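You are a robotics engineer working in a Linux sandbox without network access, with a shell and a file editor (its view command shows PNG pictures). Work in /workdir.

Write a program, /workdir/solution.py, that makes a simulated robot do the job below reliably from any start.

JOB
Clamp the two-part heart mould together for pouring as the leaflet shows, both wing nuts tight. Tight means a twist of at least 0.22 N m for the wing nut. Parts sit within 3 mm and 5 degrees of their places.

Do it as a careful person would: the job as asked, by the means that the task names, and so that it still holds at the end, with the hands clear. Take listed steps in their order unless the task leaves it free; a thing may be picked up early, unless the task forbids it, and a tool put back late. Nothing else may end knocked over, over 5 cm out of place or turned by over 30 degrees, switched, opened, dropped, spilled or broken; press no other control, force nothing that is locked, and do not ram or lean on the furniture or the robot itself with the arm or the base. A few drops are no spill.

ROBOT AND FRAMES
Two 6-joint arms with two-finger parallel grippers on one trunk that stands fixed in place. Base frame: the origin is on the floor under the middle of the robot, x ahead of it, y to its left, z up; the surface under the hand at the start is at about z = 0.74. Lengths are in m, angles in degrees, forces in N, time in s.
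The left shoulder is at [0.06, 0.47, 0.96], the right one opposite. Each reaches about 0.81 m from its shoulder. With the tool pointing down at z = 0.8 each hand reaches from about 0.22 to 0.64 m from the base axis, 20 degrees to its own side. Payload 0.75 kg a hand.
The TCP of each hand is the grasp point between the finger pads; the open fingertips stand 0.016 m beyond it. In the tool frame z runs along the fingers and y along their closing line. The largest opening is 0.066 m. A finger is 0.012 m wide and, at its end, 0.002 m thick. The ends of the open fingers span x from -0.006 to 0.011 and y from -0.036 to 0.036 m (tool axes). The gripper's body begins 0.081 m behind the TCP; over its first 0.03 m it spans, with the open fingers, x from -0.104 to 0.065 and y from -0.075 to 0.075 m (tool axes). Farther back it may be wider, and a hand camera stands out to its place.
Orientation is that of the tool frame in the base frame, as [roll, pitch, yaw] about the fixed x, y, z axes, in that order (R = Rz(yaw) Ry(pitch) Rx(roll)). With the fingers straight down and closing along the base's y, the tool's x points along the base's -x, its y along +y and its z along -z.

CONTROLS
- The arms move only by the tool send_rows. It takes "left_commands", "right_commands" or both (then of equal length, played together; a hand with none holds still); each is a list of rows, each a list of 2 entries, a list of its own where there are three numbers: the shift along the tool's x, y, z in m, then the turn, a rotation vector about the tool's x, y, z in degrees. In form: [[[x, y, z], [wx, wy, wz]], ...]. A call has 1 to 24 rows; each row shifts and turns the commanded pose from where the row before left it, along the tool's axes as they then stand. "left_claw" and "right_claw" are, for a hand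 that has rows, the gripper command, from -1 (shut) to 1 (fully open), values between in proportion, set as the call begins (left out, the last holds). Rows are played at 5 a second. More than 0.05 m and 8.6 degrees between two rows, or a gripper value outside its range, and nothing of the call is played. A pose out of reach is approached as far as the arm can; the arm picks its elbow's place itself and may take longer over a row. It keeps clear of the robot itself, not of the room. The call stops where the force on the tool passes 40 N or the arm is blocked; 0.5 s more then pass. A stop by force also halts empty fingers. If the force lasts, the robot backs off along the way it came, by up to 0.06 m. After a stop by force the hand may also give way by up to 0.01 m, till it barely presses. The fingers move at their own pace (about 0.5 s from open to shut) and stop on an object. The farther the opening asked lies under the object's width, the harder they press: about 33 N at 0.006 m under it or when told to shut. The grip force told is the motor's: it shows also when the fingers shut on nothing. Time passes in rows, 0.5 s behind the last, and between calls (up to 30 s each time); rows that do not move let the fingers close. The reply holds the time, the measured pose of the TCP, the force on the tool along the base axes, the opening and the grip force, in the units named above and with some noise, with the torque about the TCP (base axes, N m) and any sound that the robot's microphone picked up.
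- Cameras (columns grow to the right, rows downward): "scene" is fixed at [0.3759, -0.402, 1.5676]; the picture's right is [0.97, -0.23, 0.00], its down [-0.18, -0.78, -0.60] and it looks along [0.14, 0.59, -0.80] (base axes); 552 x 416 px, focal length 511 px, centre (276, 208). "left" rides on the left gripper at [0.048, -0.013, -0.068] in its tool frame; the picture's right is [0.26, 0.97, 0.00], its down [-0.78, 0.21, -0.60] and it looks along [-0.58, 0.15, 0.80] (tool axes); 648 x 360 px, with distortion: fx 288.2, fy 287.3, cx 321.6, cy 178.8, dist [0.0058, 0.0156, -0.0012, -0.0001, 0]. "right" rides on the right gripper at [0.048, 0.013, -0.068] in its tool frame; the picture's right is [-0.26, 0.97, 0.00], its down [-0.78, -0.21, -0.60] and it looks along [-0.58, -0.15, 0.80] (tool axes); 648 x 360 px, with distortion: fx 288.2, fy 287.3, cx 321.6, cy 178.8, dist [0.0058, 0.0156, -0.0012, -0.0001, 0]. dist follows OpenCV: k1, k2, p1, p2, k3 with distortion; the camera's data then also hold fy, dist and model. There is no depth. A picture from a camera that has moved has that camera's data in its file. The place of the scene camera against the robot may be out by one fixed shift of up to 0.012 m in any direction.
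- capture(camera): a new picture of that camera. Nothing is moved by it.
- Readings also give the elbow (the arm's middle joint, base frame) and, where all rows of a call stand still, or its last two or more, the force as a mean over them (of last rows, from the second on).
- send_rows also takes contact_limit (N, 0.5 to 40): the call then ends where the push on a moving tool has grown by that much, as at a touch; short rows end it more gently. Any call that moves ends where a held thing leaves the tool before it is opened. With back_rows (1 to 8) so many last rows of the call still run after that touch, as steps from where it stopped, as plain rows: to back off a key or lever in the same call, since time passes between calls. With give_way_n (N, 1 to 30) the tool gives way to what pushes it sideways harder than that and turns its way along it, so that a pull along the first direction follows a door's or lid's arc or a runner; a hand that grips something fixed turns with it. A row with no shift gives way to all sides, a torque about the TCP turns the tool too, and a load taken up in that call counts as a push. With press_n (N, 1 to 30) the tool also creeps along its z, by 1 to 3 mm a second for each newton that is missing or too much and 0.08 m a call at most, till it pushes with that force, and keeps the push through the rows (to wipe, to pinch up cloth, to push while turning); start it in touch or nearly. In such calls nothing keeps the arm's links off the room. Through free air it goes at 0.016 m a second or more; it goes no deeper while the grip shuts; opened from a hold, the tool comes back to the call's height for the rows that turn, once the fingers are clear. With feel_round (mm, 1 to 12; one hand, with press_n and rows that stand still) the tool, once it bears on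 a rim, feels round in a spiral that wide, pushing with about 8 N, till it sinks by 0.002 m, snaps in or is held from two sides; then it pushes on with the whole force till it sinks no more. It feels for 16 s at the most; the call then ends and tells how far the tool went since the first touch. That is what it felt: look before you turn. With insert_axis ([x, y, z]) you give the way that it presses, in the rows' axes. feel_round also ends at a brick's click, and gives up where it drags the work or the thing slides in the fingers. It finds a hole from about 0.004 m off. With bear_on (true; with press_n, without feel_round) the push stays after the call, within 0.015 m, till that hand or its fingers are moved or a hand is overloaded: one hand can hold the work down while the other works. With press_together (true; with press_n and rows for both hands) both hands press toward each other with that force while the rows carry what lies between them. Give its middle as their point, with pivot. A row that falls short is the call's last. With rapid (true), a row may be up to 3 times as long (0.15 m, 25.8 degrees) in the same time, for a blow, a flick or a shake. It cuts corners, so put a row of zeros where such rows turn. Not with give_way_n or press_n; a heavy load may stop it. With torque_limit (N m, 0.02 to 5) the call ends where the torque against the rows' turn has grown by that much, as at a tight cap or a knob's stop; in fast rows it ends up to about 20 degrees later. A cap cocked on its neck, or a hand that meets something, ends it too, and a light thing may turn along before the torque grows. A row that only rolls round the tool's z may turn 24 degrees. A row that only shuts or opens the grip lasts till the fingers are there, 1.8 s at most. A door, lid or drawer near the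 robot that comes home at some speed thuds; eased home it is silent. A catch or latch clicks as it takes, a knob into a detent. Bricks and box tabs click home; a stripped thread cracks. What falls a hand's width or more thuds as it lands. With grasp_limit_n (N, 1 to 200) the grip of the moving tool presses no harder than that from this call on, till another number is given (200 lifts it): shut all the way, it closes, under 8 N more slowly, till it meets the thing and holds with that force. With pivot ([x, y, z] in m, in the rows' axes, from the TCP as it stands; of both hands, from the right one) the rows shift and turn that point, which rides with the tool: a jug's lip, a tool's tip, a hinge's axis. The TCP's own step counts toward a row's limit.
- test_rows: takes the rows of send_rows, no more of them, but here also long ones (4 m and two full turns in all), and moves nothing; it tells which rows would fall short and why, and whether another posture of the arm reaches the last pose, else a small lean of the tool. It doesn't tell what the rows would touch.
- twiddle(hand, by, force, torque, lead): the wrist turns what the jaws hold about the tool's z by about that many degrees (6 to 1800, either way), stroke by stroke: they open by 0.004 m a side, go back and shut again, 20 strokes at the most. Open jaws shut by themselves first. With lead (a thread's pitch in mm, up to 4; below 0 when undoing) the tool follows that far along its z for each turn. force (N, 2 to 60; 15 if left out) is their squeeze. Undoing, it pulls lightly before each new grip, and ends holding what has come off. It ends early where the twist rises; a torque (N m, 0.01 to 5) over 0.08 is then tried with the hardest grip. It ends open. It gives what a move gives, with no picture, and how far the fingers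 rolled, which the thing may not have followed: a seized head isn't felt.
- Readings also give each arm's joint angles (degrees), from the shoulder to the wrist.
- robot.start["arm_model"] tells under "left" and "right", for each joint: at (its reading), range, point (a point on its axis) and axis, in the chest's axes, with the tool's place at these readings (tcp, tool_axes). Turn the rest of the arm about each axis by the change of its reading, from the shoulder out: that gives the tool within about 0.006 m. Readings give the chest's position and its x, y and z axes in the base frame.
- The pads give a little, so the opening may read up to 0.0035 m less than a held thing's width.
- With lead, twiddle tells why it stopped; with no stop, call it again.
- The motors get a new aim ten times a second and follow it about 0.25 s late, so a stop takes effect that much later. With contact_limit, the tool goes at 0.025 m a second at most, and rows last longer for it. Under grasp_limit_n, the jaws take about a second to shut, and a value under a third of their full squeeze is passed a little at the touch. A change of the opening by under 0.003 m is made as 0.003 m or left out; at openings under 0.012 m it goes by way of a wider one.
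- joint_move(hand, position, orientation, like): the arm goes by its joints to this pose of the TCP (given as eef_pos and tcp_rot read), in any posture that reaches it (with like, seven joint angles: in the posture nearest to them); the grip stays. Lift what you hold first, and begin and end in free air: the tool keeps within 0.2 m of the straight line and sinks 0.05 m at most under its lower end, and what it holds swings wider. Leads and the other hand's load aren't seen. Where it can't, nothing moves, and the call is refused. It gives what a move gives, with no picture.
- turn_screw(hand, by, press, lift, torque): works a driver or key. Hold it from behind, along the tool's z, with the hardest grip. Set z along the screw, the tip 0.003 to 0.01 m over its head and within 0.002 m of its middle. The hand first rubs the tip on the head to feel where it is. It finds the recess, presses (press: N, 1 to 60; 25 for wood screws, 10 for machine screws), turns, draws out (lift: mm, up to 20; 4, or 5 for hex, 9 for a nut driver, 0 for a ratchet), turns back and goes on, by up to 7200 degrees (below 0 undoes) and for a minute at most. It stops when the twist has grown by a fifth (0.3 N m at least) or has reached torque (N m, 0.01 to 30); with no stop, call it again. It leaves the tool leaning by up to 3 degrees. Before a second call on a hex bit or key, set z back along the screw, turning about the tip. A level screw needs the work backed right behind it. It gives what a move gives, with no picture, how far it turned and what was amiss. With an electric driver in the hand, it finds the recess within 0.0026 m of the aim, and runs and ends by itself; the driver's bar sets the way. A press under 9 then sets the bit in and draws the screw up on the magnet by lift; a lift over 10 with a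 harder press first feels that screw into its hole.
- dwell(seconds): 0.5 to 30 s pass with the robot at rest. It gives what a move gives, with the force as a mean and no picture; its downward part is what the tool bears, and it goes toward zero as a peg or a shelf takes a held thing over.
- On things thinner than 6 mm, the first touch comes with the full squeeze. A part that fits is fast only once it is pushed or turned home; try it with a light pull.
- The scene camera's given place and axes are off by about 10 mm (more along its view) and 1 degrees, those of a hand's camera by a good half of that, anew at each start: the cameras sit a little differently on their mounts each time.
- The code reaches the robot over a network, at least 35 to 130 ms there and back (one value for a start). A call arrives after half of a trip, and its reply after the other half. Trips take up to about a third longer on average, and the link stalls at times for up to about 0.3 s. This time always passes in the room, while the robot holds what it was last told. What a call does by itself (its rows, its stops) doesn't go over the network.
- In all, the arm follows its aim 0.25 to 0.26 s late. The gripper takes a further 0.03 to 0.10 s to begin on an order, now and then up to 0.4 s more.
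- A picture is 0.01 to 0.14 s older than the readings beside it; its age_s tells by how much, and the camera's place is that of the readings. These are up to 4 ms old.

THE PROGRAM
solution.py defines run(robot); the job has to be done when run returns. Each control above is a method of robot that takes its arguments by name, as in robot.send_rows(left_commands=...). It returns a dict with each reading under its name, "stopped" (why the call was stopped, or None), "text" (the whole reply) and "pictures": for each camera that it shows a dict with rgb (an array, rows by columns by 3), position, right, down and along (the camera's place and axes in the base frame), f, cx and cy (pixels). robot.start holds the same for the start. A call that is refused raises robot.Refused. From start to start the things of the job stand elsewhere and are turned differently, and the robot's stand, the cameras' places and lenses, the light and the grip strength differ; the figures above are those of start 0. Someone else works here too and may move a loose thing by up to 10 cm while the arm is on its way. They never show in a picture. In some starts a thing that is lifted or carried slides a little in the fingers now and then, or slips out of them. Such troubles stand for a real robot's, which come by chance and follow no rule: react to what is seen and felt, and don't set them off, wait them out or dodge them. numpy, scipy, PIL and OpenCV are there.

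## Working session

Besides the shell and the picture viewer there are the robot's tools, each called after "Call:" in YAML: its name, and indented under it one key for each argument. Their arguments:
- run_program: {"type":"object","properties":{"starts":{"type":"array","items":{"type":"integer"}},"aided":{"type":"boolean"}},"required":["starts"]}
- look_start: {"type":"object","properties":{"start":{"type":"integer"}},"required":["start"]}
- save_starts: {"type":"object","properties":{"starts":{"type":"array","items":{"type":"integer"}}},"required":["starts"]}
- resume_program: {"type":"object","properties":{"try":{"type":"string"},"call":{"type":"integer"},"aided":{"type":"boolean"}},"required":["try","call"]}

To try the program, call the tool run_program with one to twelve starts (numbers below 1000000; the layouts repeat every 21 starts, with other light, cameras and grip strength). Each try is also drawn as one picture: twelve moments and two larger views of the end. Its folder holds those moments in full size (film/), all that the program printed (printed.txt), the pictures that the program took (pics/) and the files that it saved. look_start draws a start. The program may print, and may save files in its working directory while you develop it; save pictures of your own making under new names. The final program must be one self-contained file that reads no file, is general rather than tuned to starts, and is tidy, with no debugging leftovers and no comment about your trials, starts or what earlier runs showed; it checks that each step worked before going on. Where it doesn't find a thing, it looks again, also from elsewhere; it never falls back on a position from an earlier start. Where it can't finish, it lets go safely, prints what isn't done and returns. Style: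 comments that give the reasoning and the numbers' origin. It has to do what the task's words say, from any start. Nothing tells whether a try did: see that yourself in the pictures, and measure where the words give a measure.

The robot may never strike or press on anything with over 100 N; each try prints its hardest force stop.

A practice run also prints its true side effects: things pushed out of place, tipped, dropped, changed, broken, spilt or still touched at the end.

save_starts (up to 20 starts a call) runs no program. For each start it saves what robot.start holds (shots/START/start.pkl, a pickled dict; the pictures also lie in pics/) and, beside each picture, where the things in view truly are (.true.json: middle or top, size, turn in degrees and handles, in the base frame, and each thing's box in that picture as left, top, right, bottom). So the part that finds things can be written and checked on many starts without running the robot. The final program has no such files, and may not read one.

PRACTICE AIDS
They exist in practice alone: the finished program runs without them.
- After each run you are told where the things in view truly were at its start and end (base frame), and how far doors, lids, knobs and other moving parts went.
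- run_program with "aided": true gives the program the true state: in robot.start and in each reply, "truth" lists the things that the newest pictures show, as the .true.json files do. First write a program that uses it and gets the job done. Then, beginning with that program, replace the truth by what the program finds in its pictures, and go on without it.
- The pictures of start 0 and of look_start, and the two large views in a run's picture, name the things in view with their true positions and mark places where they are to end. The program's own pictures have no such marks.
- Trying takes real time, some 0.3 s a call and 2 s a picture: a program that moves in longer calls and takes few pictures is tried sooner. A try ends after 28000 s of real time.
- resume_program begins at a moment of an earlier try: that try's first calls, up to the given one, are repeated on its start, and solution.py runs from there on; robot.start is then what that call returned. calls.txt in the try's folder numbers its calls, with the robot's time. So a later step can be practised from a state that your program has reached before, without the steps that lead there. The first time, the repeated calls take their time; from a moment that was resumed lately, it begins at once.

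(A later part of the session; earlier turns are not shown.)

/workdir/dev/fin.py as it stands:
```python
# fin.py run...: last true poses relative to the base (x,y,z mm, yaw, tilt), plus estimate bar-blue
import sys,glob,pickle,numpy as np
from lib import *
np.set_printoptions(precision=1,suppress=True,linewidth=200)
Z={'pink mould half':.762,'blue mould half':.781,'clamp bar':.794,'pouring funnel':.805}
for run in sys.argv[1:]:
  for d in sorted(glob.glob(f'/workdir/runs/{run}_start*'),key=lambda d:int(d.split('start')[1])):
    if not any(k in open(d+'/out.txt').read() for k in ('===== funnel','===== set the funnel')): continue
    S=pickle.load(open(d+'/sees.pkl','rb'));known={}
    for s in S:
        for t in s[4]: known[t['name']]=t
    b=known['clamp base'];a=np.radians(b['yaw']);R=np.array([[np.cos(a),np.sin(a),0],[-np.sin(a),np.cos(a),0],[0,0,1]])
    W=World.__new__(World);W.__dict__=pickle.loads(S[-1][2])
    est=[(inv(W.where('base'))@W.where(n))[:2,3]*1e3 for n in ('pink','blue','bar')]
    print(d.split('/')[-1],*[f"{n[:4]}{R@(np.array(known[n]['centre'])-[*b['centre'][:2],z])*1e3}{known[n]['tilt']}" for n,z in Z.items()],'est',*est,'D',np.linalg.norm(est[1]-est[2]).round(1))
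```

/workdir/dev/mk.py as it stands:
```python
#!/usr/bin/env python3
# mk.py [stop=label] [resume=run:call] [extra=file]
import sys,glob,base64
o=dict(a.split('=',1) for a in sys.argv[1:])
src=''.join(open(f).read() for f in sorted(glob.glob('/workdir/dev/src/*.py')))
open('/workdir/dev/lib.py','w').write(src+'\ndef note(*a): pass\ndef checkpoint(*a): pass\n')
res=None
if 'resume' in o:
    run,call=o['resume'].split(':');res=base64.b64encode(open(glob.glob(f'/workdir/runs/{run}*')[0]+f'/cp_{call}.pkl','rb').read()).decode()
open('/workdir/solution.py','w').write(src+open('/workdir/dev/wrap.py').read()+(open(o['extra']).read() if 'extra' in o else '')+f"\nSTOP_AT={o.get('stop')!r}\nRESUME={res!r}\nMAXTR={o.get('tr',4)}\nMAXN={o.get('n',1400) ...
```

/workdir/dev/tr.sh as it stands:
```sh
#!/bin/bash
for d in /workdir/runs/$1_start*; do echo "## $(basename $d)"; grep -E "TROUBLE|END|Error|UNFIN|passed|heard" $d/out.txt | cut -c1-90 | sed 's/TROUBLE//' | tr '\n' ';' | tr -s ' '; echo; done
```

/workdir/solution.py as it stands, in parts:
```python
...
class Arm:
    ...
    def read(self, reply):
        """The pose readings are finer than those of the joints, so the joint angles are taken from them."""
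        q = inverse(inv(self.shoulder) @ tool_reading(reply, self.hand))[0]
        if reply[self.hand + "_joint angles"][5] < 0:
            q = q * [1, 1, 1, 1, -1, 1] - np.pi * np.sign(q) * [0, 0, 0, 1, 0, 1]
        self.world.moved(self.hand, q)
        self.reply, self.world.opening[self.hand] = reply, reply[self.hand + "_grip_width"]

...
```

```bash
cd /workdir/dev; cat src/e_plan.py
```

```text
# ---------------------------------------------------------------- room for the hand

WIDEST = 0.066


def finger_points(opening):
    """Points all over both fingers, in the tool's frame."""
    points = []
    for z in (16.5, 11, 5, -2, -10, -19, -29, -40, -52, -65):
        back, front = np.interp(z, [-60, -39.5, 16.5], [-28, -22, -1.8]), np.interp(z, [-50, -24.5, 16.5], [22, 16.3, 8.2])
        outer = np.interp(z, [-70, -24.5, 16.5], [42, 19.7, 2])
        points.append(grid(np.linspace(back, front, 3), np.linspace(0, outer, 2 if z > -15 else 3), [z]))
    return np.vstack([finger(np.vstack(points), side, opening) for side in (-1, 1)]) * MM


# The gripper's rail, the box on one side of it, the camera on the other, and the wrist.
BODY = np.vstack([grid([-28, 0, 28], np.linspace(-75, 75, 8), [-78]),
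                  grid([-104, -84, -64, -44], [-24, 0, 24], [-81]), grid([-104], [-24, 0, 24], [-105, -130]),
                  grid([40, 64], [-28, -10, 10, 28], [-56]), grid([66], [-28, 0, 28], [-80, -105]),
                  grid([-45, 0, 45], [-45, 0, 45], [-140, -200])]) * MM


class Relief:
    """Height map of all that stands on the table, but for one thing and what the hands hold."""

    def __init__(self, world, without=None):
        heights = world.clutter.copy()
        for name in world.things():
            if name != without and world.parent[name] not in HANDS:
                for V, _ in shape_of(name).pieces:
                    points, mask = apply(world.where(name), V), np.zeros(MAP_SIZE, np.float32)
                    cells = np.round((points[:, :2] - MAP_CORNER) / CELL).astype(np.int32)[:, ::-1]
                    cv2.fillConvexPoly(mask, cv2.convexHull(cells), points[:, 2].max() - TABLE)
                    heights = np.maximum(heights, mask)
        # Widened, so that nothing slips between the points that stand for the hand.
        self.near, self.wide = (TABLE + cv2.dilate(heights, cv2.getStructuringElement(cv2.MORPH_ELLIPSE, (k, k))) for k in (5, 15))

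    @staticmethod
    def above(heights, poses, points):
        """How far the lowest of the points stays over the map, for each pose."""
        points = apply(poses, points)
        i, j = (np.clip(((points[..., k] - MAP_CORNER[k]) / CELL + 0.5).astype(int), 0, MAP_SIZE[k] - 1) for k in (0, 1))
        return (points[..., 2] - heights[i, j]).min(-1)

    def gap(self, tools, opening):
        """Room under a hand at work: the fingers may come close, the body keeps 8 mm more."""
        return np.minimum(self.above(self.near, tools, finger_points(opening)), self.above(self.wide, tools, BODY) - 0.008)

    def gap_in_passing(self, tools, opening, load):
        return self.above(self.wide, tools, np.vstack([finger_points(opening), BODY, load]))


def bulk(kind):
    """Points on the box round a part, no more than 15 mm apart."""
    low, high = SHAPES[kind].corners.min(0), SHAPES[kind].corners.max(0)
    return grid(*[np.linspace(a, b, int((b - a) / 0.015) + 2) for a, b in zip(low, high)])


def strain(world, hand, tools):
    """Cost of the arm's posture; infinite where it is out of reach or near a joint's end.

    Close to full stretch the tool's height wanders by millimetres, and with the wrist nearly
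    straight its first and last joints swing wildly.
    """
    q, reach = world.joints_for(hand, tools)
    _, shoulder, elbow, roll, bend, spin = np.moveaxis(deg(q), -1, 0)
    possible = ((reach < 0.597) & (shoulder < 66) & (elbow < 155) & (np.abs(roll) < 105)
                & (bend > 14) & (bend < 121) & (np.abs(spin) < 167))
    excess = [(reach - 0.54) / 0.025, np.abs(roll) / 70, (35 - bend) / 15, (bend - 105) / 15, (np.abs(spin) - 150) / 15]
    shunned = sum(8 * np.exp(-(np.abs(q - other).max(-1) / rad(15)) ** 2) for h, other in world.shunned if h == hand)
    return np.where(possible, sum(np.maximum(x, 0) ** 2 for x in excess) + shunned, np.inf)


def lean(tools):
    return deg(np.arccos(np.clip(-tools[..., 2, 2], -1, 1)))


def effort(world, relief, hand, tools, opening):
    """Cost of working at these tool poses, with the ways in and out: straight up, and back along the fingers."""
    cost = strain(world, hand, tools) + (lean(tools) / 28) ** 2
    for away in (lambda T: raised(T, 0.04), lambda T: T @ shift(z=-0.05)):
        ok = np.isfinite(cost)
        cost[ok] += 0.2 * strain(world, hand, away(tools[ok]))
    for back in (0, 0.015, 0.03):
        for part in np.array_split(np.flatnonzero(np.isfinite(cost)), len(cost) // 5000 + 1):
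            cost[part] += np.where(relief.gap(tools[part] @ shift(z=-back), opening) < -0.2 * MM, np.inf, 0)
    return cost


# ---------------------------------------------------------------- grasps

def grasp(point, angle, depth, flip):
    """Tool pose in a part's frame, closing along its y, with `point` `depth` mm behind the fingertips.

    The tool leans `angle` degrees from the part's z, and `flip` chooses the camera's side.
    """
    return shift(*np.array(point) * MM) @ turn(1, np.pi + rad(angle)) @ turn(2, np.pi * flip) @ shift(-PADS[0], 0, (depth - 16.5) * MM)


def flat_grasps(lowest, offsets=(0,)):
    """Across a slab's width, the lower corner of the fingertips `lowest` mm over its underside."""
    return [(grasp((x, 0, lowest + 5 * abs(np.sin(rad(a)))), a, 0, 0), abs(x) / 25)
            for x in offsets for a in range(-50, 51, 5)]


def askew(point, swivel, cant, angle):
    """A grasp that is turned by `swivel` about the vertical and tipped by `cant` toward one finger.

    The lower corner of the higher fingertip is level with `point`.
    """
    drop = 5 * abs(np.sin(rad(angle))) - 30 * abs(np.sin(rad(cant)))
    return shift(*np.array(point) * MM) @ shift(z=drop * MM) @ turn(2, rad(swivel)) @ turn(0, rad(cant)) @ grasp((0, 0, 0), angle, 0, 0)


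def rough_flat_grasps(offsets, heights, swivels):
    return [(askew((x, 0, z), swivel, cant, angle), (swivel / 14) ** 2 + (cant / 8) ** 2 + (x / offsets[-1]) ** 2 + (z - heights[0]) / 8)
            for x, z, swivel, cant, angle in grid(np.r_[offsets, -np.array(offsets[1:])], heights, np.r_[swivels, -np.array(swivels[1:])],
                                                  [0, -6, 6, -12, 12], [0, -15, 15, -30, 30, -36, 36, -40, 40, -44, 44, -48, 48])]


class Grip:
    """How a kind of part is taken: the opening before, the width read when it is held, and the grasps with their costs.

    Rough grasps are off centre or askew. They reach farther, but only serve to fetch a part nearer.
    """

    def __init__(self, opening, width, symmetries, grasps, rough=()):
        self.opening, self.width, self.symmetries = opening, width, np.array(symmetries)
        self.grasps, self.costs = (np.array(column) for column in zip(*grasps))
        self.rough, self.rough_costs = (np.array(column) for column in zip(*(rough or grasps)))


EITHER_WAY, SPINS = [np.eye(4), HALF_TURN], turn(2, rad(np.arange(0, 360, 10)))
GRIPS = {
    # The fingertips stay over the fence, over the pink half and over the blue half, which is wider than the bar.
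    "pink": Grip(WIDEST, (0.051, 0.057), EITHER_WAY, flat_grasps(7), rough_flat_grasps([0, 15, 30], [4, 9, 14], [0, 7, 14, 20])),
    "blue": Grip(WIDEST, (0.051, 0.057), EITHER_WAY, flat_grasps(6), rough_flat_grasps([0, 15, 30], [4, 8.5, 13], [0, 7, 14, 20])),
    "bar": Grip(0.058, (0.040, 0.045), EITHER_WAY, flat_grasps(1.8, (0, -20, 20, -40, 40)),
                rough_flat_grasps([0, 30, 55, 76], [-1, 1.8, 3.5], [0, 10, 20, 28])),
    # A standing pin is taken near its top. A lying one leaves room only for the very tips.
    "pin": Grip(0.024, (0.003, 0.0065), [*SPINS, *(SPINS @ shift(z=34 * MM) @ turn(0, np.pi))],
                [(grasp((0, 0, 28.5), a, 5.5, f), 0) for a in range(0, 56, 5) for f in (0, 1)]
                + [(grasp((-2.4, 0, 25), a, -5 * np.cos(rad(a)) / np.sin(rad(a)), f), 2) for a in (50, 55, 60, 90) for f in (0, 1)]),
    # A nut is taken by its wing tips, from any side: that lets it be stood up. Rough grasps of a lying
    # nut may span from one tip to the hub's foot. End on is the last resort, as a finger can wedge between the wings.
    "nut": Grip(0.054, (0.0345, 0.040), EITHER_WAY,
                [(turn(2, np.pi / 2) @ grasp((0, 0, 15), a, d, f), c) for a in range(0, 181, 5) for f in (0, 1) for d, c in [(5.5, 0), (4, 1)]],
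                [(turn(0, -np.pi / 2) @ askew((-side * x, -z, -6.9), 90 + side * swivel, 0, angle), cost)
                 for side in (-1, 1) for angle in range(-45, 46, 5)
                 for swivel, x, z, cost in [(12, 0, 14, 0.5), (24, 0, 13, 2), (43, 4.3, 10.3, 1), (78, 0, 8, 12), (90, 0, 8, 12)]]
                + [(turn(2, np.pi / 2) @ grasp((0, 0, 13), a, 2.5, f), 1) for a in range(65, 171, 5) for f in (0, 1)]),
    # The funnel is taken across its rim. The very edge gives more reach, and a lying funnel can be taken from the spout's side.
    "funnel": Grip(WIDEST, (0.044, 0.050), SPINS,
                   [(grasp((0, 0, z), a, d, f), c) for a in range(0, 66, 5) for f in (0, 1) for z, d, c in [(45, 8, 0), (47, 4, 5)]],
                   [(grasp((0, 0, z), a, 1, f), 0) for a in range(0, 126, 5) for f in (0, 1) for z in (42, 47)])}

# How a part may be set down on the way: (tilt when let go, tilt it comes to rest in, cost of the detour).
# A nut let go up to some 45 degrees off upright falls onto its foot, which spares the hand that much lean.
DETOURS = dict(pink=[(0, 0, 3)], blue=[(0, 0, 3)], bar=[(0, 0, 4)], pin=[(0, 0, 7), (90, 90, 6)],
               nut=[(0, 0, 3), (18, 0, 3.3), (33, 0, 4.5), (90, 90, 4), (117, 117, 6)], funnel=[(0, 0, 6), (65, 65, 8)])


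# Where fingertips can drag a slab (mm from its middle): in a heart, in a hole, or on the bar where its rest bears it.
HOOKS = dict(pink=[-PIN_HOLE, PIN_HOLE], blue=[-PIN_HOLE, 0, PIN_HOLE], bar=[-45, 45])


def dragged(pose, lever, pull, gyration):
    """Where a sliding slab ends up when a point at `lever` from its middle is pulled along."""
    for _ in range(8):
        aside = np.array([-lever[1], lever[0]])
        step = np.linalg.solve(np.eye(2) + np.outer(aside, aside) / gyration**2, pull / 8)
        spin = aside @ step / gyration**2
        pose, lever = nudged(pose, np.r_[step, 0, 0, 0, spin]), turn(2, spin)[:2, :2] @ lever
    return pose


class Route:
    """The cheapest way to get a thing to a goal pose, with either hand and as many new grips as it takes."""

    def __init__(self, world, name, goal):
        self.world, self.name, self.kind, self.grip = world, name, kind_of(name), GRIPS[kind_of(name)]
        self.lead_to(goal)
        self.origin, self.tries = world.where(name), 0
        self.rough, self.opening, self.pull, grasps = False, self.grip.opening, None, self.grip.grasps
        taking = self.costs(self.pose())[0] + np.tile(self.grip.costs, 2)
        total = direct = taking + self.at_goal()
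        if total.min() > 4.5:  # below that no detour can be cheaper
            total = taking + self.with_detours()
        self.cost, self.hand, self.grasp = total.min(), HANDS[total.argmin() // len(grasps)], grasps[total.argmin() % len(grasps)]
        if self.cost > 14:
            self.plan_rough()
        self.direct = self.cost >= direct.min()

    def plan_rough(self):
        """Fetch the thing by a rough grasp, if that is cheaper and lets it be set down somewhere better."""
        grasps, least = self.grip.rough, 5 + min([onward.min() for *_, onward in self.stops], default=np.inf)
        fetching = self.costs(self.pose(), grasps=grasps, opening=WIDEST)[0] + np.tile(self.grip.rough_costs, 2)
        for k in np.argsort(fetching)[:8]:
            hand, held = HANDS[k // len(grasps)], grasps[k % len(grasps)]
            if fetching[k] + least < self.cost:
                cost = fetching[k] + max(least, min([costs.min() for costs, *_ in self.set_downs(hand, held, WIDEST)], default=np.inf))
                if cost < self.cost:
                    self.cost, self.hand, self.grasp, self.rough, self.opening = cost, hand, held, True, WIDEST

    def pulls(self, hand):
        """Points to set shut fingertips on, each with the moves from there: (pull, where that leaves the thing)."""
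        T, shape = self.pose(), shape_of(self.name)
        homeward = np.arctan2(*(self.world.pose[hand + " shoulder"] - T)[1::-1, 3])
        for x in HOOKS.get(self.kind, ()):  # a slab is pressed on, and drawn toward the shoulder
            pulls = [length * turn(2, angle)[:3, 0] for angle, length in grid(homeward + rad([0, -30, 30]), [0.028, 0.04])]
            yield (T @ [x * MM, 0, shape.corners[:, 2].max(), 1])[:3], [
                (pull, dragged(T, T[:2, 0] * x * MM, pull[:2], 0.55 * shape.radius)) for pull in pulls]
        corners, middle = apply(T, shape.corners), apply(T, shape.middle[None])[0]
        for way in turn(2, rad(np.arange(0, 360, 30)))[:, :3, 0] if self.kind not in HOOKS else ():  # a small part is pushed along
            point = middle + way * (((corners - middle) @ way).min() - 0.011)
            yield np.r_[point[:2], corners[:, 2].min()], [((length + 0.018) * way, shift(*length * way) @ T) for length in (0.025, 0.04)]

    def plan_drag(self):
        """Shut fingertips reach farther than a grasp, and into narrower places. They move a thing to where it can be taken."""
        world, whole, drags = self.world, Relief(self.world), []
        T, box, heights = self.pose(), bulk(self.kind), self.relief.wide if self.kind in HOOKS else self.relief.near
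        dip = apply(T, box)[:, 2].min() - apply(T, shape_of(self.name).corners)[:, 2].min()  # of a tilted part's box, under the part
        tips = np.array([turn(2, rad(yaw)) @ grasp((0, 0, 5 * np.sin(rad(a))), a, 0, flip)
                         for yaw, a, flip in grid(np.arange(0, 360, 10), np.arange(0, 51, 5), [0, 1])])
        for hand in HANDS:
            for point, moves in self.pulls(hand):
                tools = shift(*point) @ tips
                pressing = effort(world, whole, hand, raised(tools, MM), 0)
                for pull, end in moves if np.isfinite(pressing.min()) else ():
                    costs = pressing + sum(0.15 * effort(world, self.relief, hand, raised(shift(*pull / k) @ tools, MM), 0) for k in (1, 2))
                    if np.isfinite(costs.min()) and self.relief.above(heights, end, box) > dip - 1.5 * MM:
                        taking = self.costs(end, grasps=self.grip.rough, opening=WIDEST)[0] + np.tile(self.grip.rough_costs, 2)
                        # Where one pull doesn't bring it within reach, another will follow.
                        further = 25 + 50 * np.linalg.norm((end - world.pose[hand + " shoulder"])[:2, 3])
                        drags.append((costs.min() + min(taking.min(), further) + 40 * np.linalg.norm(pull),
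                                      hand, inv(T) @ tools[costs.argmin()], pull, end))
        if drags:
            self.cost, self.hand, self.grasp, self.pull, self.end = min(drags, key=lambda drag: drag[0])
            self.direct, self.opening = False, 0

    def pose(self):
        """The pose that grasps refer to. A lying nut that has rolled onto one wing is taken as if it lay level."""
        T = self.world.where(self.name)
        if self.kind == "nut" and abs(T[2, 2]) < 0.8:
            return T @ turn(2, -np.arctan(T[2, 0] / T[2, 1]))
        return T

    def lead_to(self, goal):
        self.goals = goal @ (SPINS[:18] if self.kind == "nut" else np.eye(4)[None])  # a nut fits at any turn
        self.relief, self.stops = Relief(self.world, self.name), []

    def at_goal(self):
        return self.costs(np.eye(4), self.goals).min(0) + np.tile(self.awkward(self.grip.grasps), 2)

    def awkward(self, grasps):
        """Lean counts twice where the part has to fit. And a pin that leans toward the camera hides its own tip."""
        return (lean(grasps) / 25) ** 2 + 14 * (self.kind == "pin") * (grasps[..., 2, 0] > 0.16)

    def costs(self, pose, spots=np.eye(4)[None], grasps=None, hands=HANDS, opening=None):
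        """Cost of each hand and grasp (columns) at the thing in a pose, carried over to each spot (rows)."""
        grasps, opening = self.grip.grasps if grasps is None else grasps, opening or self.grip.opening
        tools = pose @ self.grip.symmetries[:, None] @ grasps
        turns, which = np.nonzero(lean(tools) < 58)
        lowest = apply(spots[0] @ tools[turns, which], np.vstack([finger_points(opening), BODY]))[..., 2].min(-1)
        turns, which = turns[lowest > TABLE - 0.2 * MM], which[lowest > TABLE - 0.2 * MM]
        tools = (spots[:, None] @ tools[turns, which]).reshape(-1, 4, 4)
        out = np.full((len(hands), len(grasps), len(spots)), np.inf)
        for h, hand in enumerate(hands):
            np.minimum.at(out[h], which, effort(self.world, self.relief, hand, tools, opening).reshape(len(spots), -1).T)
        return out.reshape(-1, len(spots)).T

    def with_detours(self):
        """Cost to the goal from each hand and grasp, by value iteration over the free spots of the table."""
        tables = []
        for dropped, rested, cost in DETOURS[self.kind]:
            yaws = [0] if rested == 0 and self.kind in ROUND else np.arange(0, 360 if dropped else 180, 20)
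            step = 0.03 if self.kind == "bar" else 0.045  # there are few places for the long bar
            x, y, yaw = grid(np.arange(0.24, 0.58, step), np.arange(-0.405, 0.41, step), rad(yaws)).T
            spots, put, get = on_table(x, y, yaw), resting(self.kind, dropped), resting(self.kind, rested)
            points = apply(get, bulk(self.kind))
            spots = spots[self.relief.above(self.relief.wide, spots, points * [1.05, 1.15, 0]) > -MM]
            if len(spots):
                taking = self.costs(get, spots)
                # A small part may tumble as it is let go, so it gets more room where there is some.
                around = np.vstack([ring(r, 0) for r in (45, 60, 75)]) * MM
                cost += 1.2 * (self.kind not in HOOKS) * (self.relief.above(self.relief.wide, spots, around) < -MM)
                tables.append((spots, put, get, taking if dropped == rested else self.costs(put, spots), taking, cost))
        ahead = direct = self.at_goal()
        for _ in range(4):
            self.stops = [(spots, put, get, cost + (taking + np.tile(self.grip.costs, 2) + ahead).min(1))
                          for spots, put, get, _, taking, cost in tables]
            ahead = np.min([direct] + [(table[3] + stop[3][:, None]).min(0) for table, stop in zip(tables, self.stops)], 0)
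        return ahead

    def best_turn(self, poses, grasp):
        """Of all poses that look like these, the one that suits the hand best with this grasp, and its cost."""
        poses = (poses[..., None, :, :] @ self.grip.symmetries).reshape(-1, 4, 4)
        costs = effort(self.world, self.relief, self.hand, poses @ grasp, self.opening)
        return poses[costs.argmin()], costs.min()

    def set_downs(self, hand, held, opening):
        """Each way to set the thing down from a grasp. For all spots: the cost, its pose when let go, and its pose at rest."""
        for spots, put, get, onward in self.stops:
            # Where the fingertips stand out under the part, it is let go that much over the table.
            over = MM - min(0, apply(put @ self.grip.symmetries @ held, finger_points(opening))[..., 2].min(1).max())
            if over < 0.014:
                costs = self.costs(raised(put, over), spots, held[None], [hand], opening)[:, 0] + onward + (over / 0.004) ** 2
                yield costs, spots @ raised(put, over), spots @ get

    def destination(self, aside):
        """Where to take the thing as it now sits in the hand: (pose, pose it will come to rest in, or None at the goal)."""
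        held, here = inv(self.world.pose[self.name]), self.world.where(self.name)[:2, 3]
        pose, cost = self.best_turn(raised(self.goals, 0.002), held)  # a grip that is this much too deep does no harm
        cost += np.inf if self.rough or aside else self.awkward(held)
        if not self.stops and cost > 12:
            self.with_detours()
        options = [(cost, raised(pose, -0.002), None)]
        for costs, puts, rests in self.set_downs(self.hand, held, self.opening):
            k = (costs + np.linalg.norm(puts[:, :2, 3] - here, axis=1)).argmin()
            pose = self.best_turn(puts[k], held)[0]
            options.append((costs[k], raised(pose, -MM), rests[k] @ inv(puts[k]) @ pose))
        cost, pose, rest = min(options, key=lambda option: option[0])
        return (pose, rest) if np.isfinite(cost) else (self.origin, self.origin)
```

```bash
cd /workdir/dev; ./mk.py tr=10 n=1400; cp -r src src_046; python -c "
import ast;ast.parse(open('/workdir/solution.py').read());print('ok')"; wc -l ../solution.py
```

```text
ok
2139 ../solution.py
```

Call:
run_program:
  starts: [157,132,134,135,202,77,78,163,81,82,62,80]
  aided: true

```text
start 157: the program ran to its end; ended at 897 s after 682 calls; force stops 0; side effects: none; picture: runs/046_start157/film.png
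truly, at the start (base frame, m): clamp base middle [0.335, 0.02, 0.774], turned 94.0 degrees; pink mould half middle [0.392, 0.24, 0.75], turned 77.0 degrees; core pin middle [0.563, -0.148, 0.765], turned -86.0 degrees; core pin middle [0.566, -0.188, 0.765], turned -86.0 degrees; blue mould half middle [0.561, 0.213, 0.749], turned -141.0 degrees; clamp bar middle [0.541, 0.026, 0.756], turned -116.0 degrees; pouring funnel middle [0.665, -0.174, 0.765], turned -120.0 degrees; wing nut middle [0.463, -0.233, 0.748], turned 49.0 degrees; wing nut middle [0.376, -0.15, 0.748], turned 73.0 degrees; clamp bar rest middle [0.541, 0.026, 0.746], turned -116.0 degrees; parts block middle [0.566, -0.193, 0.75], turned -86.0 degrees; cottage ridge beam middle [0.514, 0.41, 0.746], turned -90.0 degrees
truly, at the end (base frame, m): clamp base middle [0.335, 0.021, 0.774], turned 93.0 degrees; pink mould half middle [0.336, 0.022, 0.762], turned 93.0 degrees; blue mould half middle [0.336, 0.022, 0.781], turned 93.0 degrees; clamp bar middle [0.336, 0.022, 0.794], turned -87.0 degrees; pouring funnel middle [0.336, 0.022, 0.805], turned -131.0 degrees; wing nut middle [0.332, 0.099, 0.808], turned -103.0 degrees; wing nut middle [0.339, -0.057, 0.808], turned -157.0 degrees; cottage ridge beam middle [0.514, 0.41, 0.746], turned -90.0 degrees; cottage roof slab middle [0.514, 0.483, 0.754], turned 90.0 degrees; cottage roof slab middle [0.514, 0.562, 0.754], turned -90.0 degrees

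start 132: the program ran to its end; ended at 877 s after 700 calls; force stops 0; side effects: none; picture: runs/046_start132/film.png
truly, at the start (base frame, m): clamp base middle [0.408, -0.009, 0.774], turned -117.0 degrees; pink mould half middle [0.388, 0.301, 0.75], turned 177.0 degrees; core pin middle [0.572, -0.135, 0.765], turned -91.0 degrees; core pin middle [0.572, -0.175, 0.765], turned -91.0 degrees; blue mould half middle [0.528, 0.208, 0.749], turned 13.0 degrees; clamp bar middle [0.585, 0.039, 0.756], turned -60.0 degrees; pouring funnel middle [0.651, -0.238, 0.765], turned -10.0 degrees; wing nut middle [0.466, -0.212, 0.748], turned 143.0 degrees; wing nut middle [0.441, -0.268, 0.748], turned 30.0 degrees; parts block middle [0.572, -0.18, 0.75], turned -91.0 degrees
truly, at the end (base frame, m): clamp base middle [0.408, -0.009, 0.774], turned -118.0 degrees; pink mould half middle [0.409, -0.009, 0.762], turned -118.0 degrees; blue mould half middle [0.409, -0.009, 0.781], turned -118.0 degrees; clamp bar middle [0.408, -0.009, 0.794], turned -118.0 degrees; pouring funnel middle [0.409, -0.008, 0.805], turned -117.0 degrees; wing nut middle [0.372, -0.078, 0.808], turned 102.0 degrees; wing nut middle [0.444, 0.06, 0.808], turned 141.0 degrees; cottage ridge beam middle [0.514, 0.411, 0.746], turned -90.0 degrees; cottage roof slab middle [0.514, 0.483, 0.754], turned 90.0 degrees; cottage roof slab middle [0.514, 0.563, 0.754], turned -90.0 degrees; cottage roof heart middle [0.649, 0.423, 0.764], turned -90.0 degrees

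start 134: the program ran to its end; ended at 986 s after 801 calls; force stops 0; side effects: none; picture: runs/046_start134/film.png
truly, at the start (base frame, m): clamp base middle [0.426, -0.039, 0.774], turned 154.0 degrees; pink mould half middle [0.415, 0.115, 0.75], turned 166.0 degrees; core pin middle [0.579, -0.137, 0.765], turned -90.0 degrees; core pin middle [0.579, -0.177, 0.765], turned -90.0 degrees; blue mould half middle [0.578, 0.226, 0.749], turned 20.0 degrees; clamp bar middle [0.601, 0.069, 0.756], turned -94.0 degrees; pouring funnel middle [0.33, -0.248, 0.765], turned 82.0 degrees; wing nut middle [0.507, -0.243, 0.748], turned 73.0 degrees; wing nut middle [0.656, -0.195, 0.748], turned -44.0 degrees; parts block middle [0.579, -0.182, 0.75], turned -90.0 degrees; clamp bar rest middle [0.601, 0.069, 0.746], turned -94.0 degrees
truly, at the end (base frame, m): clamp base middle [0.427, -0.039, 0.774], turned 154.0 degrees; pink mould half middle [0.427, -0.039, 0.762], turned -26.0 degrees; blue mould half middle [0.428, -0.039, 0.781], turned -26.0 degrees; clamp bar middle [0.427, -0.039, 0.794], turned 154.0 degrees; pouring funnel middle [0.428, -0.039, 0.805], turned -31.0 degrees; wing nut middle [0.357, -0.005, 0.808], turned 29.0 degrees; wing nut middle [0.497, -0.073, 0.808], turned 164.0 degrees; cottage ridge beam middle [0.514, 0.411, 0.746], turned -90.0 degrees; cottage roof slab middle [0.514, 0.483, 0.754], turned 90.0 degrees; cottage roof slab middle [0.514, 0.563, 0.754], turned -90.0 degrees

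start 135: the program ran to its end; ended at 886 s after 781 calls; force stops 0; side effects: none; picture: runs/046_start135/film.png
truly, at the start (base frame, m): clamp base middle [0.366, -0.091, 0.774], turned 55.0 degrees; pink mould half middle [0.451, 0.281, 0.75], turned 9.0 degrees; core pin middle [0.584, -0.073, 0.765], turned -93.0 degrees; core pin middle [0.582, -0.113, 0.765], turned -93.0 degrees; blue mould half middle [0.622, 0.274, 0.749], turned -175.0 degrees; clamp bar middle [0.533, 0.12, 0.756], turned -88.0 degrees; pouring funnel middle [0.511, -0.255, 0.765], turned 106.0 degrees; wing nut middle [0.369, 0.172, 0.748], turned 20.0 degrees; wing nut middle [0.506, -0.022, 0.748], turned -4.0 degrees; clamp bar rest middle [0.533, 0.12, 0.746], turned -88.0 degrees; parts block middle [0.582, -0.118, 0.75], turned -93.0 degrees
truly, at the end (base frame, m): clamp base middle [0.367, -0.093, 0.774], turned 53.0 degrees; pink mould half middle [0.368, -0.092, 0.762], turned 54.0 degrees; blue mould half middle [0.368, -0.092, 0.781], turned 54.0 degrees; clamp bar middle [0.368, -0.092, 0.794], turned -126.0 degrees; pouring funnel middle [0.368, -0.092, 0.805], turned -5.0 degrees; wing nut middle [0.414, -0.03, 0.808], turned -67.0 degrees; wing nut middle [0.321, -0.155, 0.808], turned 13.0 degrees; cottage ridge beam middle [0.514, 0.46, 0.746], turned -90.0 degrees; cottage roof slab middle [0.514, 0.533, 0.754], turned 90.0 degrees; cottage roof slab middle [0.514, 0.612, 0.754], turned -90.0 degrees

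start 202: the program ran to its end; ended at 929 s after 796 calls; force stops 0; side effects: none; picture: runs/046_start202/film.png
truly, at the start (base frame, m): clamp base middle [0.514, 0.022, 0.774], turned -102.0 degrees; pink mould half middle [0.45, 0.191, 0.75], turned 10.0 degrees; core pin middle [0.529, -0.233, 0.765], turned -87.0 degrees; core pin middle [0.531, -0.273, 0.765], turned -87.0 degrees; blue mould half middle [0.596, 0.22, 0.749], turned 99.0 degrees; clamp bar middle [0.647, -0.066, 0.756], turned -75.0 degrees; pouring funnel middle [0.365, -0.132, 0.765], turned 170.0 degrees; wing nut middle [0.599, -0.305, 0.748], turned -99.0 degrees; wing nut middle [0.451, -0.209, 0.748], turned 173.0 degrees; cottage ridge beam middle [0.514, 0.36, 0.746], turned -90.0 degrees; cottage roof slab middle [0.514, 0.433, 0.754], turned 90.0 degrees; cottage roof heart middle [0.649, 0.372, 0.764], turned -90.0 degrees; parts block middle [0.531, -0.278, 0.75], turned -87.0 degrees; clamp bar rest middle [0.647, -0.066, 0.746], turned -75.0 degrees; cottage roof slab middle [0.514, 0.512, 0.754], turned -90.0 degrees; cottage chimney middle [0.649, 0.447, 0.756], turned -90.0 degrees
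truly, at the end (base frame, m): clamp base middle [0.515, 0.022, 0.774], turned -102.0 degrees; pink mould half middle [0.516, 0.023, 0.762], turned -102.0 degrees; blue mould half middle [0.516, 0.023, 0.781], turned 78.0 degrees; clamp bar middle [0.515, 0.023, 0.794], turned -102.0 degrees; pouring funnel middle [0.516, 0.023, 0.805], turned 50.0 degrees; wing nut middle [0.532, 0.098, 0.808], turned 131.0 degrees; wing nut middle [0.498, -0.054, 0.808], turned 107.0 degrees; cottage roof slab middle [0.514, 0.433, 0.754], turned 90.0 degrees; cottage ridge beam middle [0.514, 0.36, 0.746], turned -90.0 degrees; cottage roof slab middle [0.514, 0.512, 0.754], turned -90.0 degrees; parts block middle [0.528, -0.278, 0.75], turned -86.0 degrees; cottage base middle [0.519, 0.647, 0.752], turned -90.0 degrees

start 77: the program ran to its end; ended at 863 s after 746 calls; force stops 0; side effects: none; picture: runs/046_start77/film.png
truly, at the start (base frame, m): clamp base middle [0.429, 0.015, 0.774], turned 142.0 degrees; pink mould half middle [0.439, 0.229, 0.75], turned 42.0 degrees; core pin middle [0.633, -0.18, 0.765], turned -95.0 degrees; core pin middle [0.629, -0.22, 0.765], turned -95.0 degrees; blue mould half middle [0.598, 0.239, 0.749], turned 85.0 degrees; clamp bar middle [0.618, 0.021, 0.756], turned -69.0 degrees; pouring funnel middle [0.452, -0.275, 0.765], turned 13.0 degrees; wing nut middle [0.526, -0.221, 0.748], turned 55.0 degrees; wing nut middle [0.408, -0.173, 0.748], turned 25.0 degrees; clamp bar rest middle [0.618, 0.021, 0.746], turned -69.0 degrees; cottage ridge beam middle [0.514, 0.361, 0.746], turned -90.0 degrees; parts block middle [0.629, -0.225, 0.75], turned -95.0 degrees; cottage roof slab middle [0.514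, 0.433, 0.754], turned 90.0 degrees
truly, at the end (base frame, m): clamp base middle [0.43, 0.016, 0.774], turned 139.0 degrees; pink mould half middle [0.431, 0.016, 0.762], turned -41.0 degrees; blue mould half middle [0.431, 0.016, 0.781], turned 139.0 degrees; clamp bar middle [0.43, 0.017, 0.794], turned -41.0 degrees; wing nut middle [0.371, 0.067, 0.808], turned 15.0 degrees; cottage ridge beam middle [0.514, 0.361, 0.746], turned -90.0 degrees

start 78: the program ran to its end; ended at 877 s after 734 calls; force stops 0; side effects: none; picture: runs/046_start78/film.png
truly, at the start (base frame, m): clamp base middle [0.363, -0.055, 0.774], turned -49.0 degrees; pink mould half middle [0.449, 0.139, 0.75], turned 90.0 degrees; core pin middle [0.635, -0.258, 0.765], turned -88.0 degrees; blue mould half middle [0.579, 0.089, 0.749], turned -156.0 degrees; clamp bar middle [0.604, -0.076, 0.756], turned -87.0 degrees; pouring funnel middle [0.345, -0.281, 0.765], turned -82.0 degrees; wing nut middle [0.501, -0.177, 0.748], turned -9.0 degrees; wing nut middle [0.599, -0.395, 0.748], turned 91.0 degrees; parts block middle [0.635, -0.263, 0.75], turned -88.0 degrees; clamp bar rest middle [0.604, -0.076, 0.746], turned -87.0 degrees; cottage ridge beam middle [0.514, 0.31, 0.746], turned -90.0 degrees
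truly, at the end (base frame, m): clamp base middle [0.362, -0.055, 0.774], turned -49.0 degrees; pink mould half middle [0.362, -0.056, 0.762], turned 132.0 degrees; core pin middle [0.383, -0.078, 0.772], turned -76.0 degrees; core pin middle [0.342, -0.032, 0.772], turned -57.0 degrees; blue mould half middle [0.362, -0.056, 0.781], turned 131.0 degrees; clamp bar middle [0.362, -0.055, 0.794], turned -49.0 degrees; pouring funnel middle [0.363, -0.055, 0.805], turned -121.0 degrees; wing nut middle [0.414, -0.114, 0.808], turned 31.0 degrees; wing nut middle [0.311, 0.003, 0.808], turned -141.0 degrees; cottage roof slab middle [0.514, 0.462, 0.754], turned -90.0 degrees; cottage roof slab middle [0.514, 0.383, 0.754], turned 90.0 degrees; cottage ridge beam middle [0.514, 0.31, 0.746], turned -90.0 degrees; cottage base middle [0.519, 0.597, 0.752], turned -90.0 degrees

start 163: the program ran to its end; ended at 1023 s after 855 calls; force stops 0; side effects: none; picture: runs/046_start163/film.png
truly, at the start (base frame, m): clamp base middle [0.431, -0.055, 0.774], turned 174.0 degrees; pink mould half middle [0.325, 0.265, 0.75], turned -2.0 degrees; core pin middle [0.532, -0.174, 0.765], turned -89.0 degrees; core pin middle [0.533, -0.214, 0.765], turned -89.0 degrees; blue mould half middle [0.558, 0.266, 0.749], turned -139.0 degrees; clamp bar middle [0.624, 0.011, 0.756], turned -79.0 degrees; pouring funnel middle [0.559, -0.353, 0.765], turned 66.0 degrees; wing nut middle [0.627, -0.181, 0.748], turned 127.0 degrees; wing nut middle [0.726, -0.24, 0.748], turned -56.0 degrees; parts block middle [0.533, -0.219, 0.75], turned -89.0 degrees; clamp bar rest middle [0.624, 0.011, 0.746], turned -79.0 degrees; cottage ridge beam middle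 [0.514, 0.36, 0.746], turned -90.0 degrees
truly, at the end (base frame, m): clamp base middle [0.431, -0.055, 0.774], turned 173.0 degrees; pink mould half middle [0.431, -0.055, 0.762], turned -7.0 degrees; blue mould half middle [0.431, -0.054, 0.781], turned -7.0 degrees; clamp bar middle [0.431, -0.055, 0.794], turned 173.0 degrees; wing nut middle [0.508, -0.065, 0.808], turned 63.0 degrees; parts block middle [0.533, -0.219, 0.75], turned -89.0 degrees

start 81: the program ran to its end; ended at 886 s after 791 calls; force stops 0; side effects: none; picture: runs/046_start81/film.png
truly, at the start (base frame, m): clamp base middle [0.371, 0.219, 0.774], turned -163.0 degrees; pink mould half middle [0.416, 0.407, 0.75], turned -137.0 degrees; core pin middle [0.592, -0.046, 0.765], turned -82.0 degrees; core pin middle [0.597, -0.085, 0.765], turned -82.0 degrees; blue mould half middle [0.658, 0.381, 0.749], turned 11.0 degrees; clamp bar middle [0.541, 0.187, 0.756], turned -86.0 degrees; pouring funnel middle [0.462, -0.154, 0.765], turned 116.0 degrees; wing nut middle [0.367, -0.062, 0.748], turned -170.0 degrees; wing nut middle [0.478, 0.112, 0.748], turned 98.0 degrees; clamp bar rest middle [0.541, 0.187, 0.746], turned -86.0 degrees; parts block middle [0.598, -0.09, 0.75], turned -82.0 degrees; cottage ridge beam middle [0.514, 0.51, 0.746], turned -90.0 degrees; cottage roof slab middle [0.514, 0.583, 0.754], turned 90.0 degrees; cottage roof heart middle [0.649, 0.522, 0.764], turned -90.0 degrees
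truly, at the end (base frame, m): clamp base middle [0.371, 0.219, 0.774], turned -163.0 degrees; pink mould half middle [0.372, 0.219, 0.762], turned -163.0 degrees; blue mould half middle [0.372, 0.219, 0.781], turned 17.0 degrees; clamp bar middle [0.371, 0.22, 0.794], turned 17.0 degrees; pouring funnel middle [0.371, 0.22, 0.805], turned 155.0 degrees; wing nut middle [0.296, 0.197, 0.808], turned 154.0 degrees; wing nut middle [0.446, 0.242, 0.808], turned 66.0 degrees; cottage ridge beam middle [0.514, 0.51, 0.746], turned -90.0 degrees; cottage roof slab middle [0.514, 0.583, 0.754], turned 90.0 degrees

start 82: the program ran to its end; ended at 875 s after 723 calls; force stops 0; side effects: none; picture: runs/046_start82/film.png
truly, at the start (base frame, m): clamp base middle [0.363, -0.12, 0.774], turned 32.0 degrees; pink mould half middle [0.316, 0.07, 0.75], turned 165.0 degrees; core pin middle [0.617, -0.255, 0.765], turned -90.0 degrees; blue mould half middle [0.492, 0.172, 0.749], turned 163.0 degrees; clamp bar middle [0.626, -0.009, 0.756], turned -97.0 degrees; pouring funnel middle [0.322, -0.256, 0.765], turned 6.0 degrees; wing nut middle [0.45, -0.365, 0.748], turned 49.0 degrees; wing nut middle [0.526, -0.276, 0.748], turned 176.0 degrees; clamp bar rest middle [0.626, -0.009, 0.746], turned -97.0 degrees; cottage ridge beam middle [0.514, 0.31, 0.746], turned -90.0 degrees; parts block middle [0.617, -0.26, 0.75], turned -90.0 degrees; cottage roof slab middle [0.514, 0.383, 0.754], turned 90.0 degrees
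truly, at the end (base frame, m): clamp base middle [0.363, -0.121, 0.774], turned 31.0 degrees; pink mould half middle [0.363, -0.12, 0.762], turned 31.0 degrees; core pin middle [0.337, -0.136, 0.772], turned 82.0 degrees; core pin middle [0.39, -0.103, 0.772], turned -58.0 degrees; blue mould half middle [0.363, -0.12, 0.781], turned -148.0 degrees; clamp bar middle [0.364, -0.12, 0.794], turned 32.0 degrees; pouring funnel middle [0.363, -0.12, 0.805], turned -75.0 degrees; wing nut middle [0.296, -0.161, 0.808], turned -61.0 degrees; wing nut middle [0.43, -0.08, 0.808], turned 38.0 degrees; cottage roof slab middle [0.514, 0.383, 0.754], turned 90.0 degrees; cottage ridge beam middle [0.514, 0.31, 0.746], turned -90.0 degrees

start 62: the program ran to its end; ended at 640 s after 587 calls; force stops 0; side effects: none; picture: runs/046_start62/film.png
truly, at the start (base frame, m): clamp base middle [0.418, 0.067, 0.774], turned 60.0 degrees; pink mould half middle [0.418, 0.302, 0.75], turned -68.0 degrees; core pin middle [0.551, -0.105, 0.765], turned -97.0 degrees; core pin middle [0.547, -0.145, 0.765], turned -97.0 degrees; blue mould half middle [0.579, 0.308, 0.749], turned 138.0 degrees; clamp bar middle [0.595, 0.101, 0.756], turned -108.0 degrees; pouring funnel middle [0.744, -0.299, 0.765], turned -36.0 degrees; wing nut middle [0.547, -0.263, 0.748], turned -151.0 degrees; wing nut middle [0.41, -0.088, 0.748], turned -124.0 degrees; clamp bar rest middle [0.595, 0.101, 0.746], turned -108.0 degrees; cottage ridge beam middle [0.514, 0.41, 0.746], turned -90.0 degrees; parts block middle [0.546, -0.15, 0.75], turned -97.0 degrees; cottage roof slab middle [0.514, 0.483, 0.754], turned 90.0 degrees; cottage roof heart middle [0.649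, 0.422, 0.764], turned -90.0 degrees
truly, at the end (base frame, m): clamp base middle [0.418, 0.067, 0.774], turned 60.0 degrees; pink mould half middle [0.419, 0.067, 0.762], turned -120.0 degrees; core pin middle [0.434, 0.094, 0.772], turned -90.0 degrees; core pin middle [0.403, 0.04, 0.772], turned -71.0 degrees; blue mould half middle [0.419, 0.067, 0.781], turned 60.0 degrees; clamp bar middle [0.178, 0.228, 0.744], turned -68.0 degrees; pouring funnel middle [0.744, -0.299, 0.765], turned -36.0 degrees; wing nut middle [0.547, -0.263, 0.748], turned -151.0 degrees; wing nut middle [0.41, -0.088, 0.748], turned -124.0 degrees; heart mould leaflet middle [0.806, 0.035, 0.873], turned -90.0 degrees; parts block middle [0.547, -0.15, 0.75], turned -96.0 degrees; clamp bar rest middle [0.596, 0.101, 0.746], turned -109.0 degrees; cottage ridge beam middle [0.514, 0.41, 0.746], turned -90.0 degrees; cottage roof slab middle [0.514, 0.483, 0.754], turned 90.0 degrees; cottage roof slab middle [0.514, 0.562, 0.754], turned -90.0 degrees

start 80: the program ran to its end; ended at 994 s after 855 calls; force stops 0; side effects: none; picture: runs/046_start80/film.png
truly, at the start (base frame, m): clamp base middle [0.444, -0.038, 0.774], turned 107.0 degrees; pink mould half middle [0.428, 0.147, 0.75], turned 28.0 degrees; core pin middle [0.689, -0.201, 0.765], turned -86.0 degrees; core pin middle [0.691, -0.241, 0.765], turned -86.0 degrees; blue mould half middle [0.68, 0.208, 0.749], turned 59.0 degrees; clamp bar middle [0.652, -0.054, 0.756], turned -74.0 degrees; pouring funnel middle [0.489, -0.223, 0.765], turned -154.0 degrees; wing nut middle [0.415, -0.376, 0.748], turned 61.0 degrees; wing nut middle [0.41, -0.271, 0.748], turned 93.0 degrees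; parts block middle [0.692, -0.246, 0.75], turned -86.0 degrees; clamp bar rest middle [0.652, -0.054, 0.746], turned -74.0 degrees
truly, at the end (base frame, m): clamp base middle [0.443, -0.039, 0.774], turned 105.0 degrees; pink mould half middle [0.443, -0.039, 0.762], turned 105.0 degrees; blue mould half middle [0.444, -0.039, 0.781], turned 105.0 degrees; clamp bar middle [0.443, -0.038, 0.794], turned -75.0 degrees; pouring funnel middle [0.444, -0.038, 0.805], turned 173.0 degrees; wing nut middle [0.423, 0.036, 0.808], turned 164.0 degrees; wing nut middle [0.463, -0.114, 0.808], turned -85.0 degrees; cottage roof slab middle [0.564, 0.433, 0.754], turned 90.0 degrees; cottage ridge beam middle [0.564, 0.36, 0.746], turned -90.0 degrees; cottage roof slab middle [0.564, 0.512, 0.754], turned -90.0 degrees
```

```bash
cd /workdir/dev; ./tr.sh 046 2>&1 | cut -c1-400 | head -70; for s in 77 163 62; do echo == $s; tail -3 ../runs/046_start$s/printed.txt; done
```

```text
## 046_start132
 608 funnel does not show; 614 funnel is not where it was; 697 END t=877.3 real=1809;
## 046_start134
 26 pink does not show; 32 pink is not where it was; 244 bar slipped out; 273 bar slipped out; 801 END t=986.1 real=1961;
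## 046_start135
 26 pink does not show; 32 pink is not where it was; 781 END t=886.3 real=1894;
## 046_start157
 269 nut 1 does not show; 276 nut 1 is not where it was; 680 END t=896.6 real=2001;
## 046_start163
 419 missed nut 1; 778 funnel does not show; 784 funnel is not where it was; 855 END t=1022.6 real=1979;
## 046_start202
 106 pin 1 does not go in; 794 END t=928.6 real=2009;
## 046_start62
 255 bar does not show; 282 bar slipped out; 345 bar is out of reach; 361 bar is out of reach; 372 bar is out of reach; 389 bar is out of reach; 400 bar is out of reach; 463 bar is out of reach; 558 bar is out of reach; 575 bar is out of reach; 586 bar is out of reach; 586 END t=640.3 real=971;
## 046_start77
 225 joint_move was refused: it found no way there; nothing moved; 227 joint_move was refused: it found no way there; nothing moved; 739 END t=862.9 real=1893;
## 046_start78
 732 END t=877.4 real=1789;
## 046_start80
 172 blue does not show; 851 END t=993.5 real=1966;
## 046_start81
 29 pink does not show; 791 END t=886.2 real=1907;
## 046_start82
 722 END t=874.9 real=1805;
== 77
== 163
== 62
```

```bash
cd /workdir/dev; OMP_NUM_THREADS=1 python fin.py ../runs/046_start* 2>&1 | cut -c1-260 | head -40; cat tr.sh f.sh
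```

```text
#!/bin/bash
for d in /workdir/runs/$1_start*; do echo "## $(basename $d)"; grep -E "TROUBLE|END|Error|UNFIN|passed|heard" $d/out.txt | cut -c1-90 | sed 's/TROUBLE//' | tr '\n' ';' | tr -s ' '; echo; done
#!/bin/bash
awk -v a=$2 -v b=$3 '$1>=a&&$1<=b' /workdir/runs/$1/out.txt | grep -v -E "travel|  align" | cut -c1-${4:-170}
```

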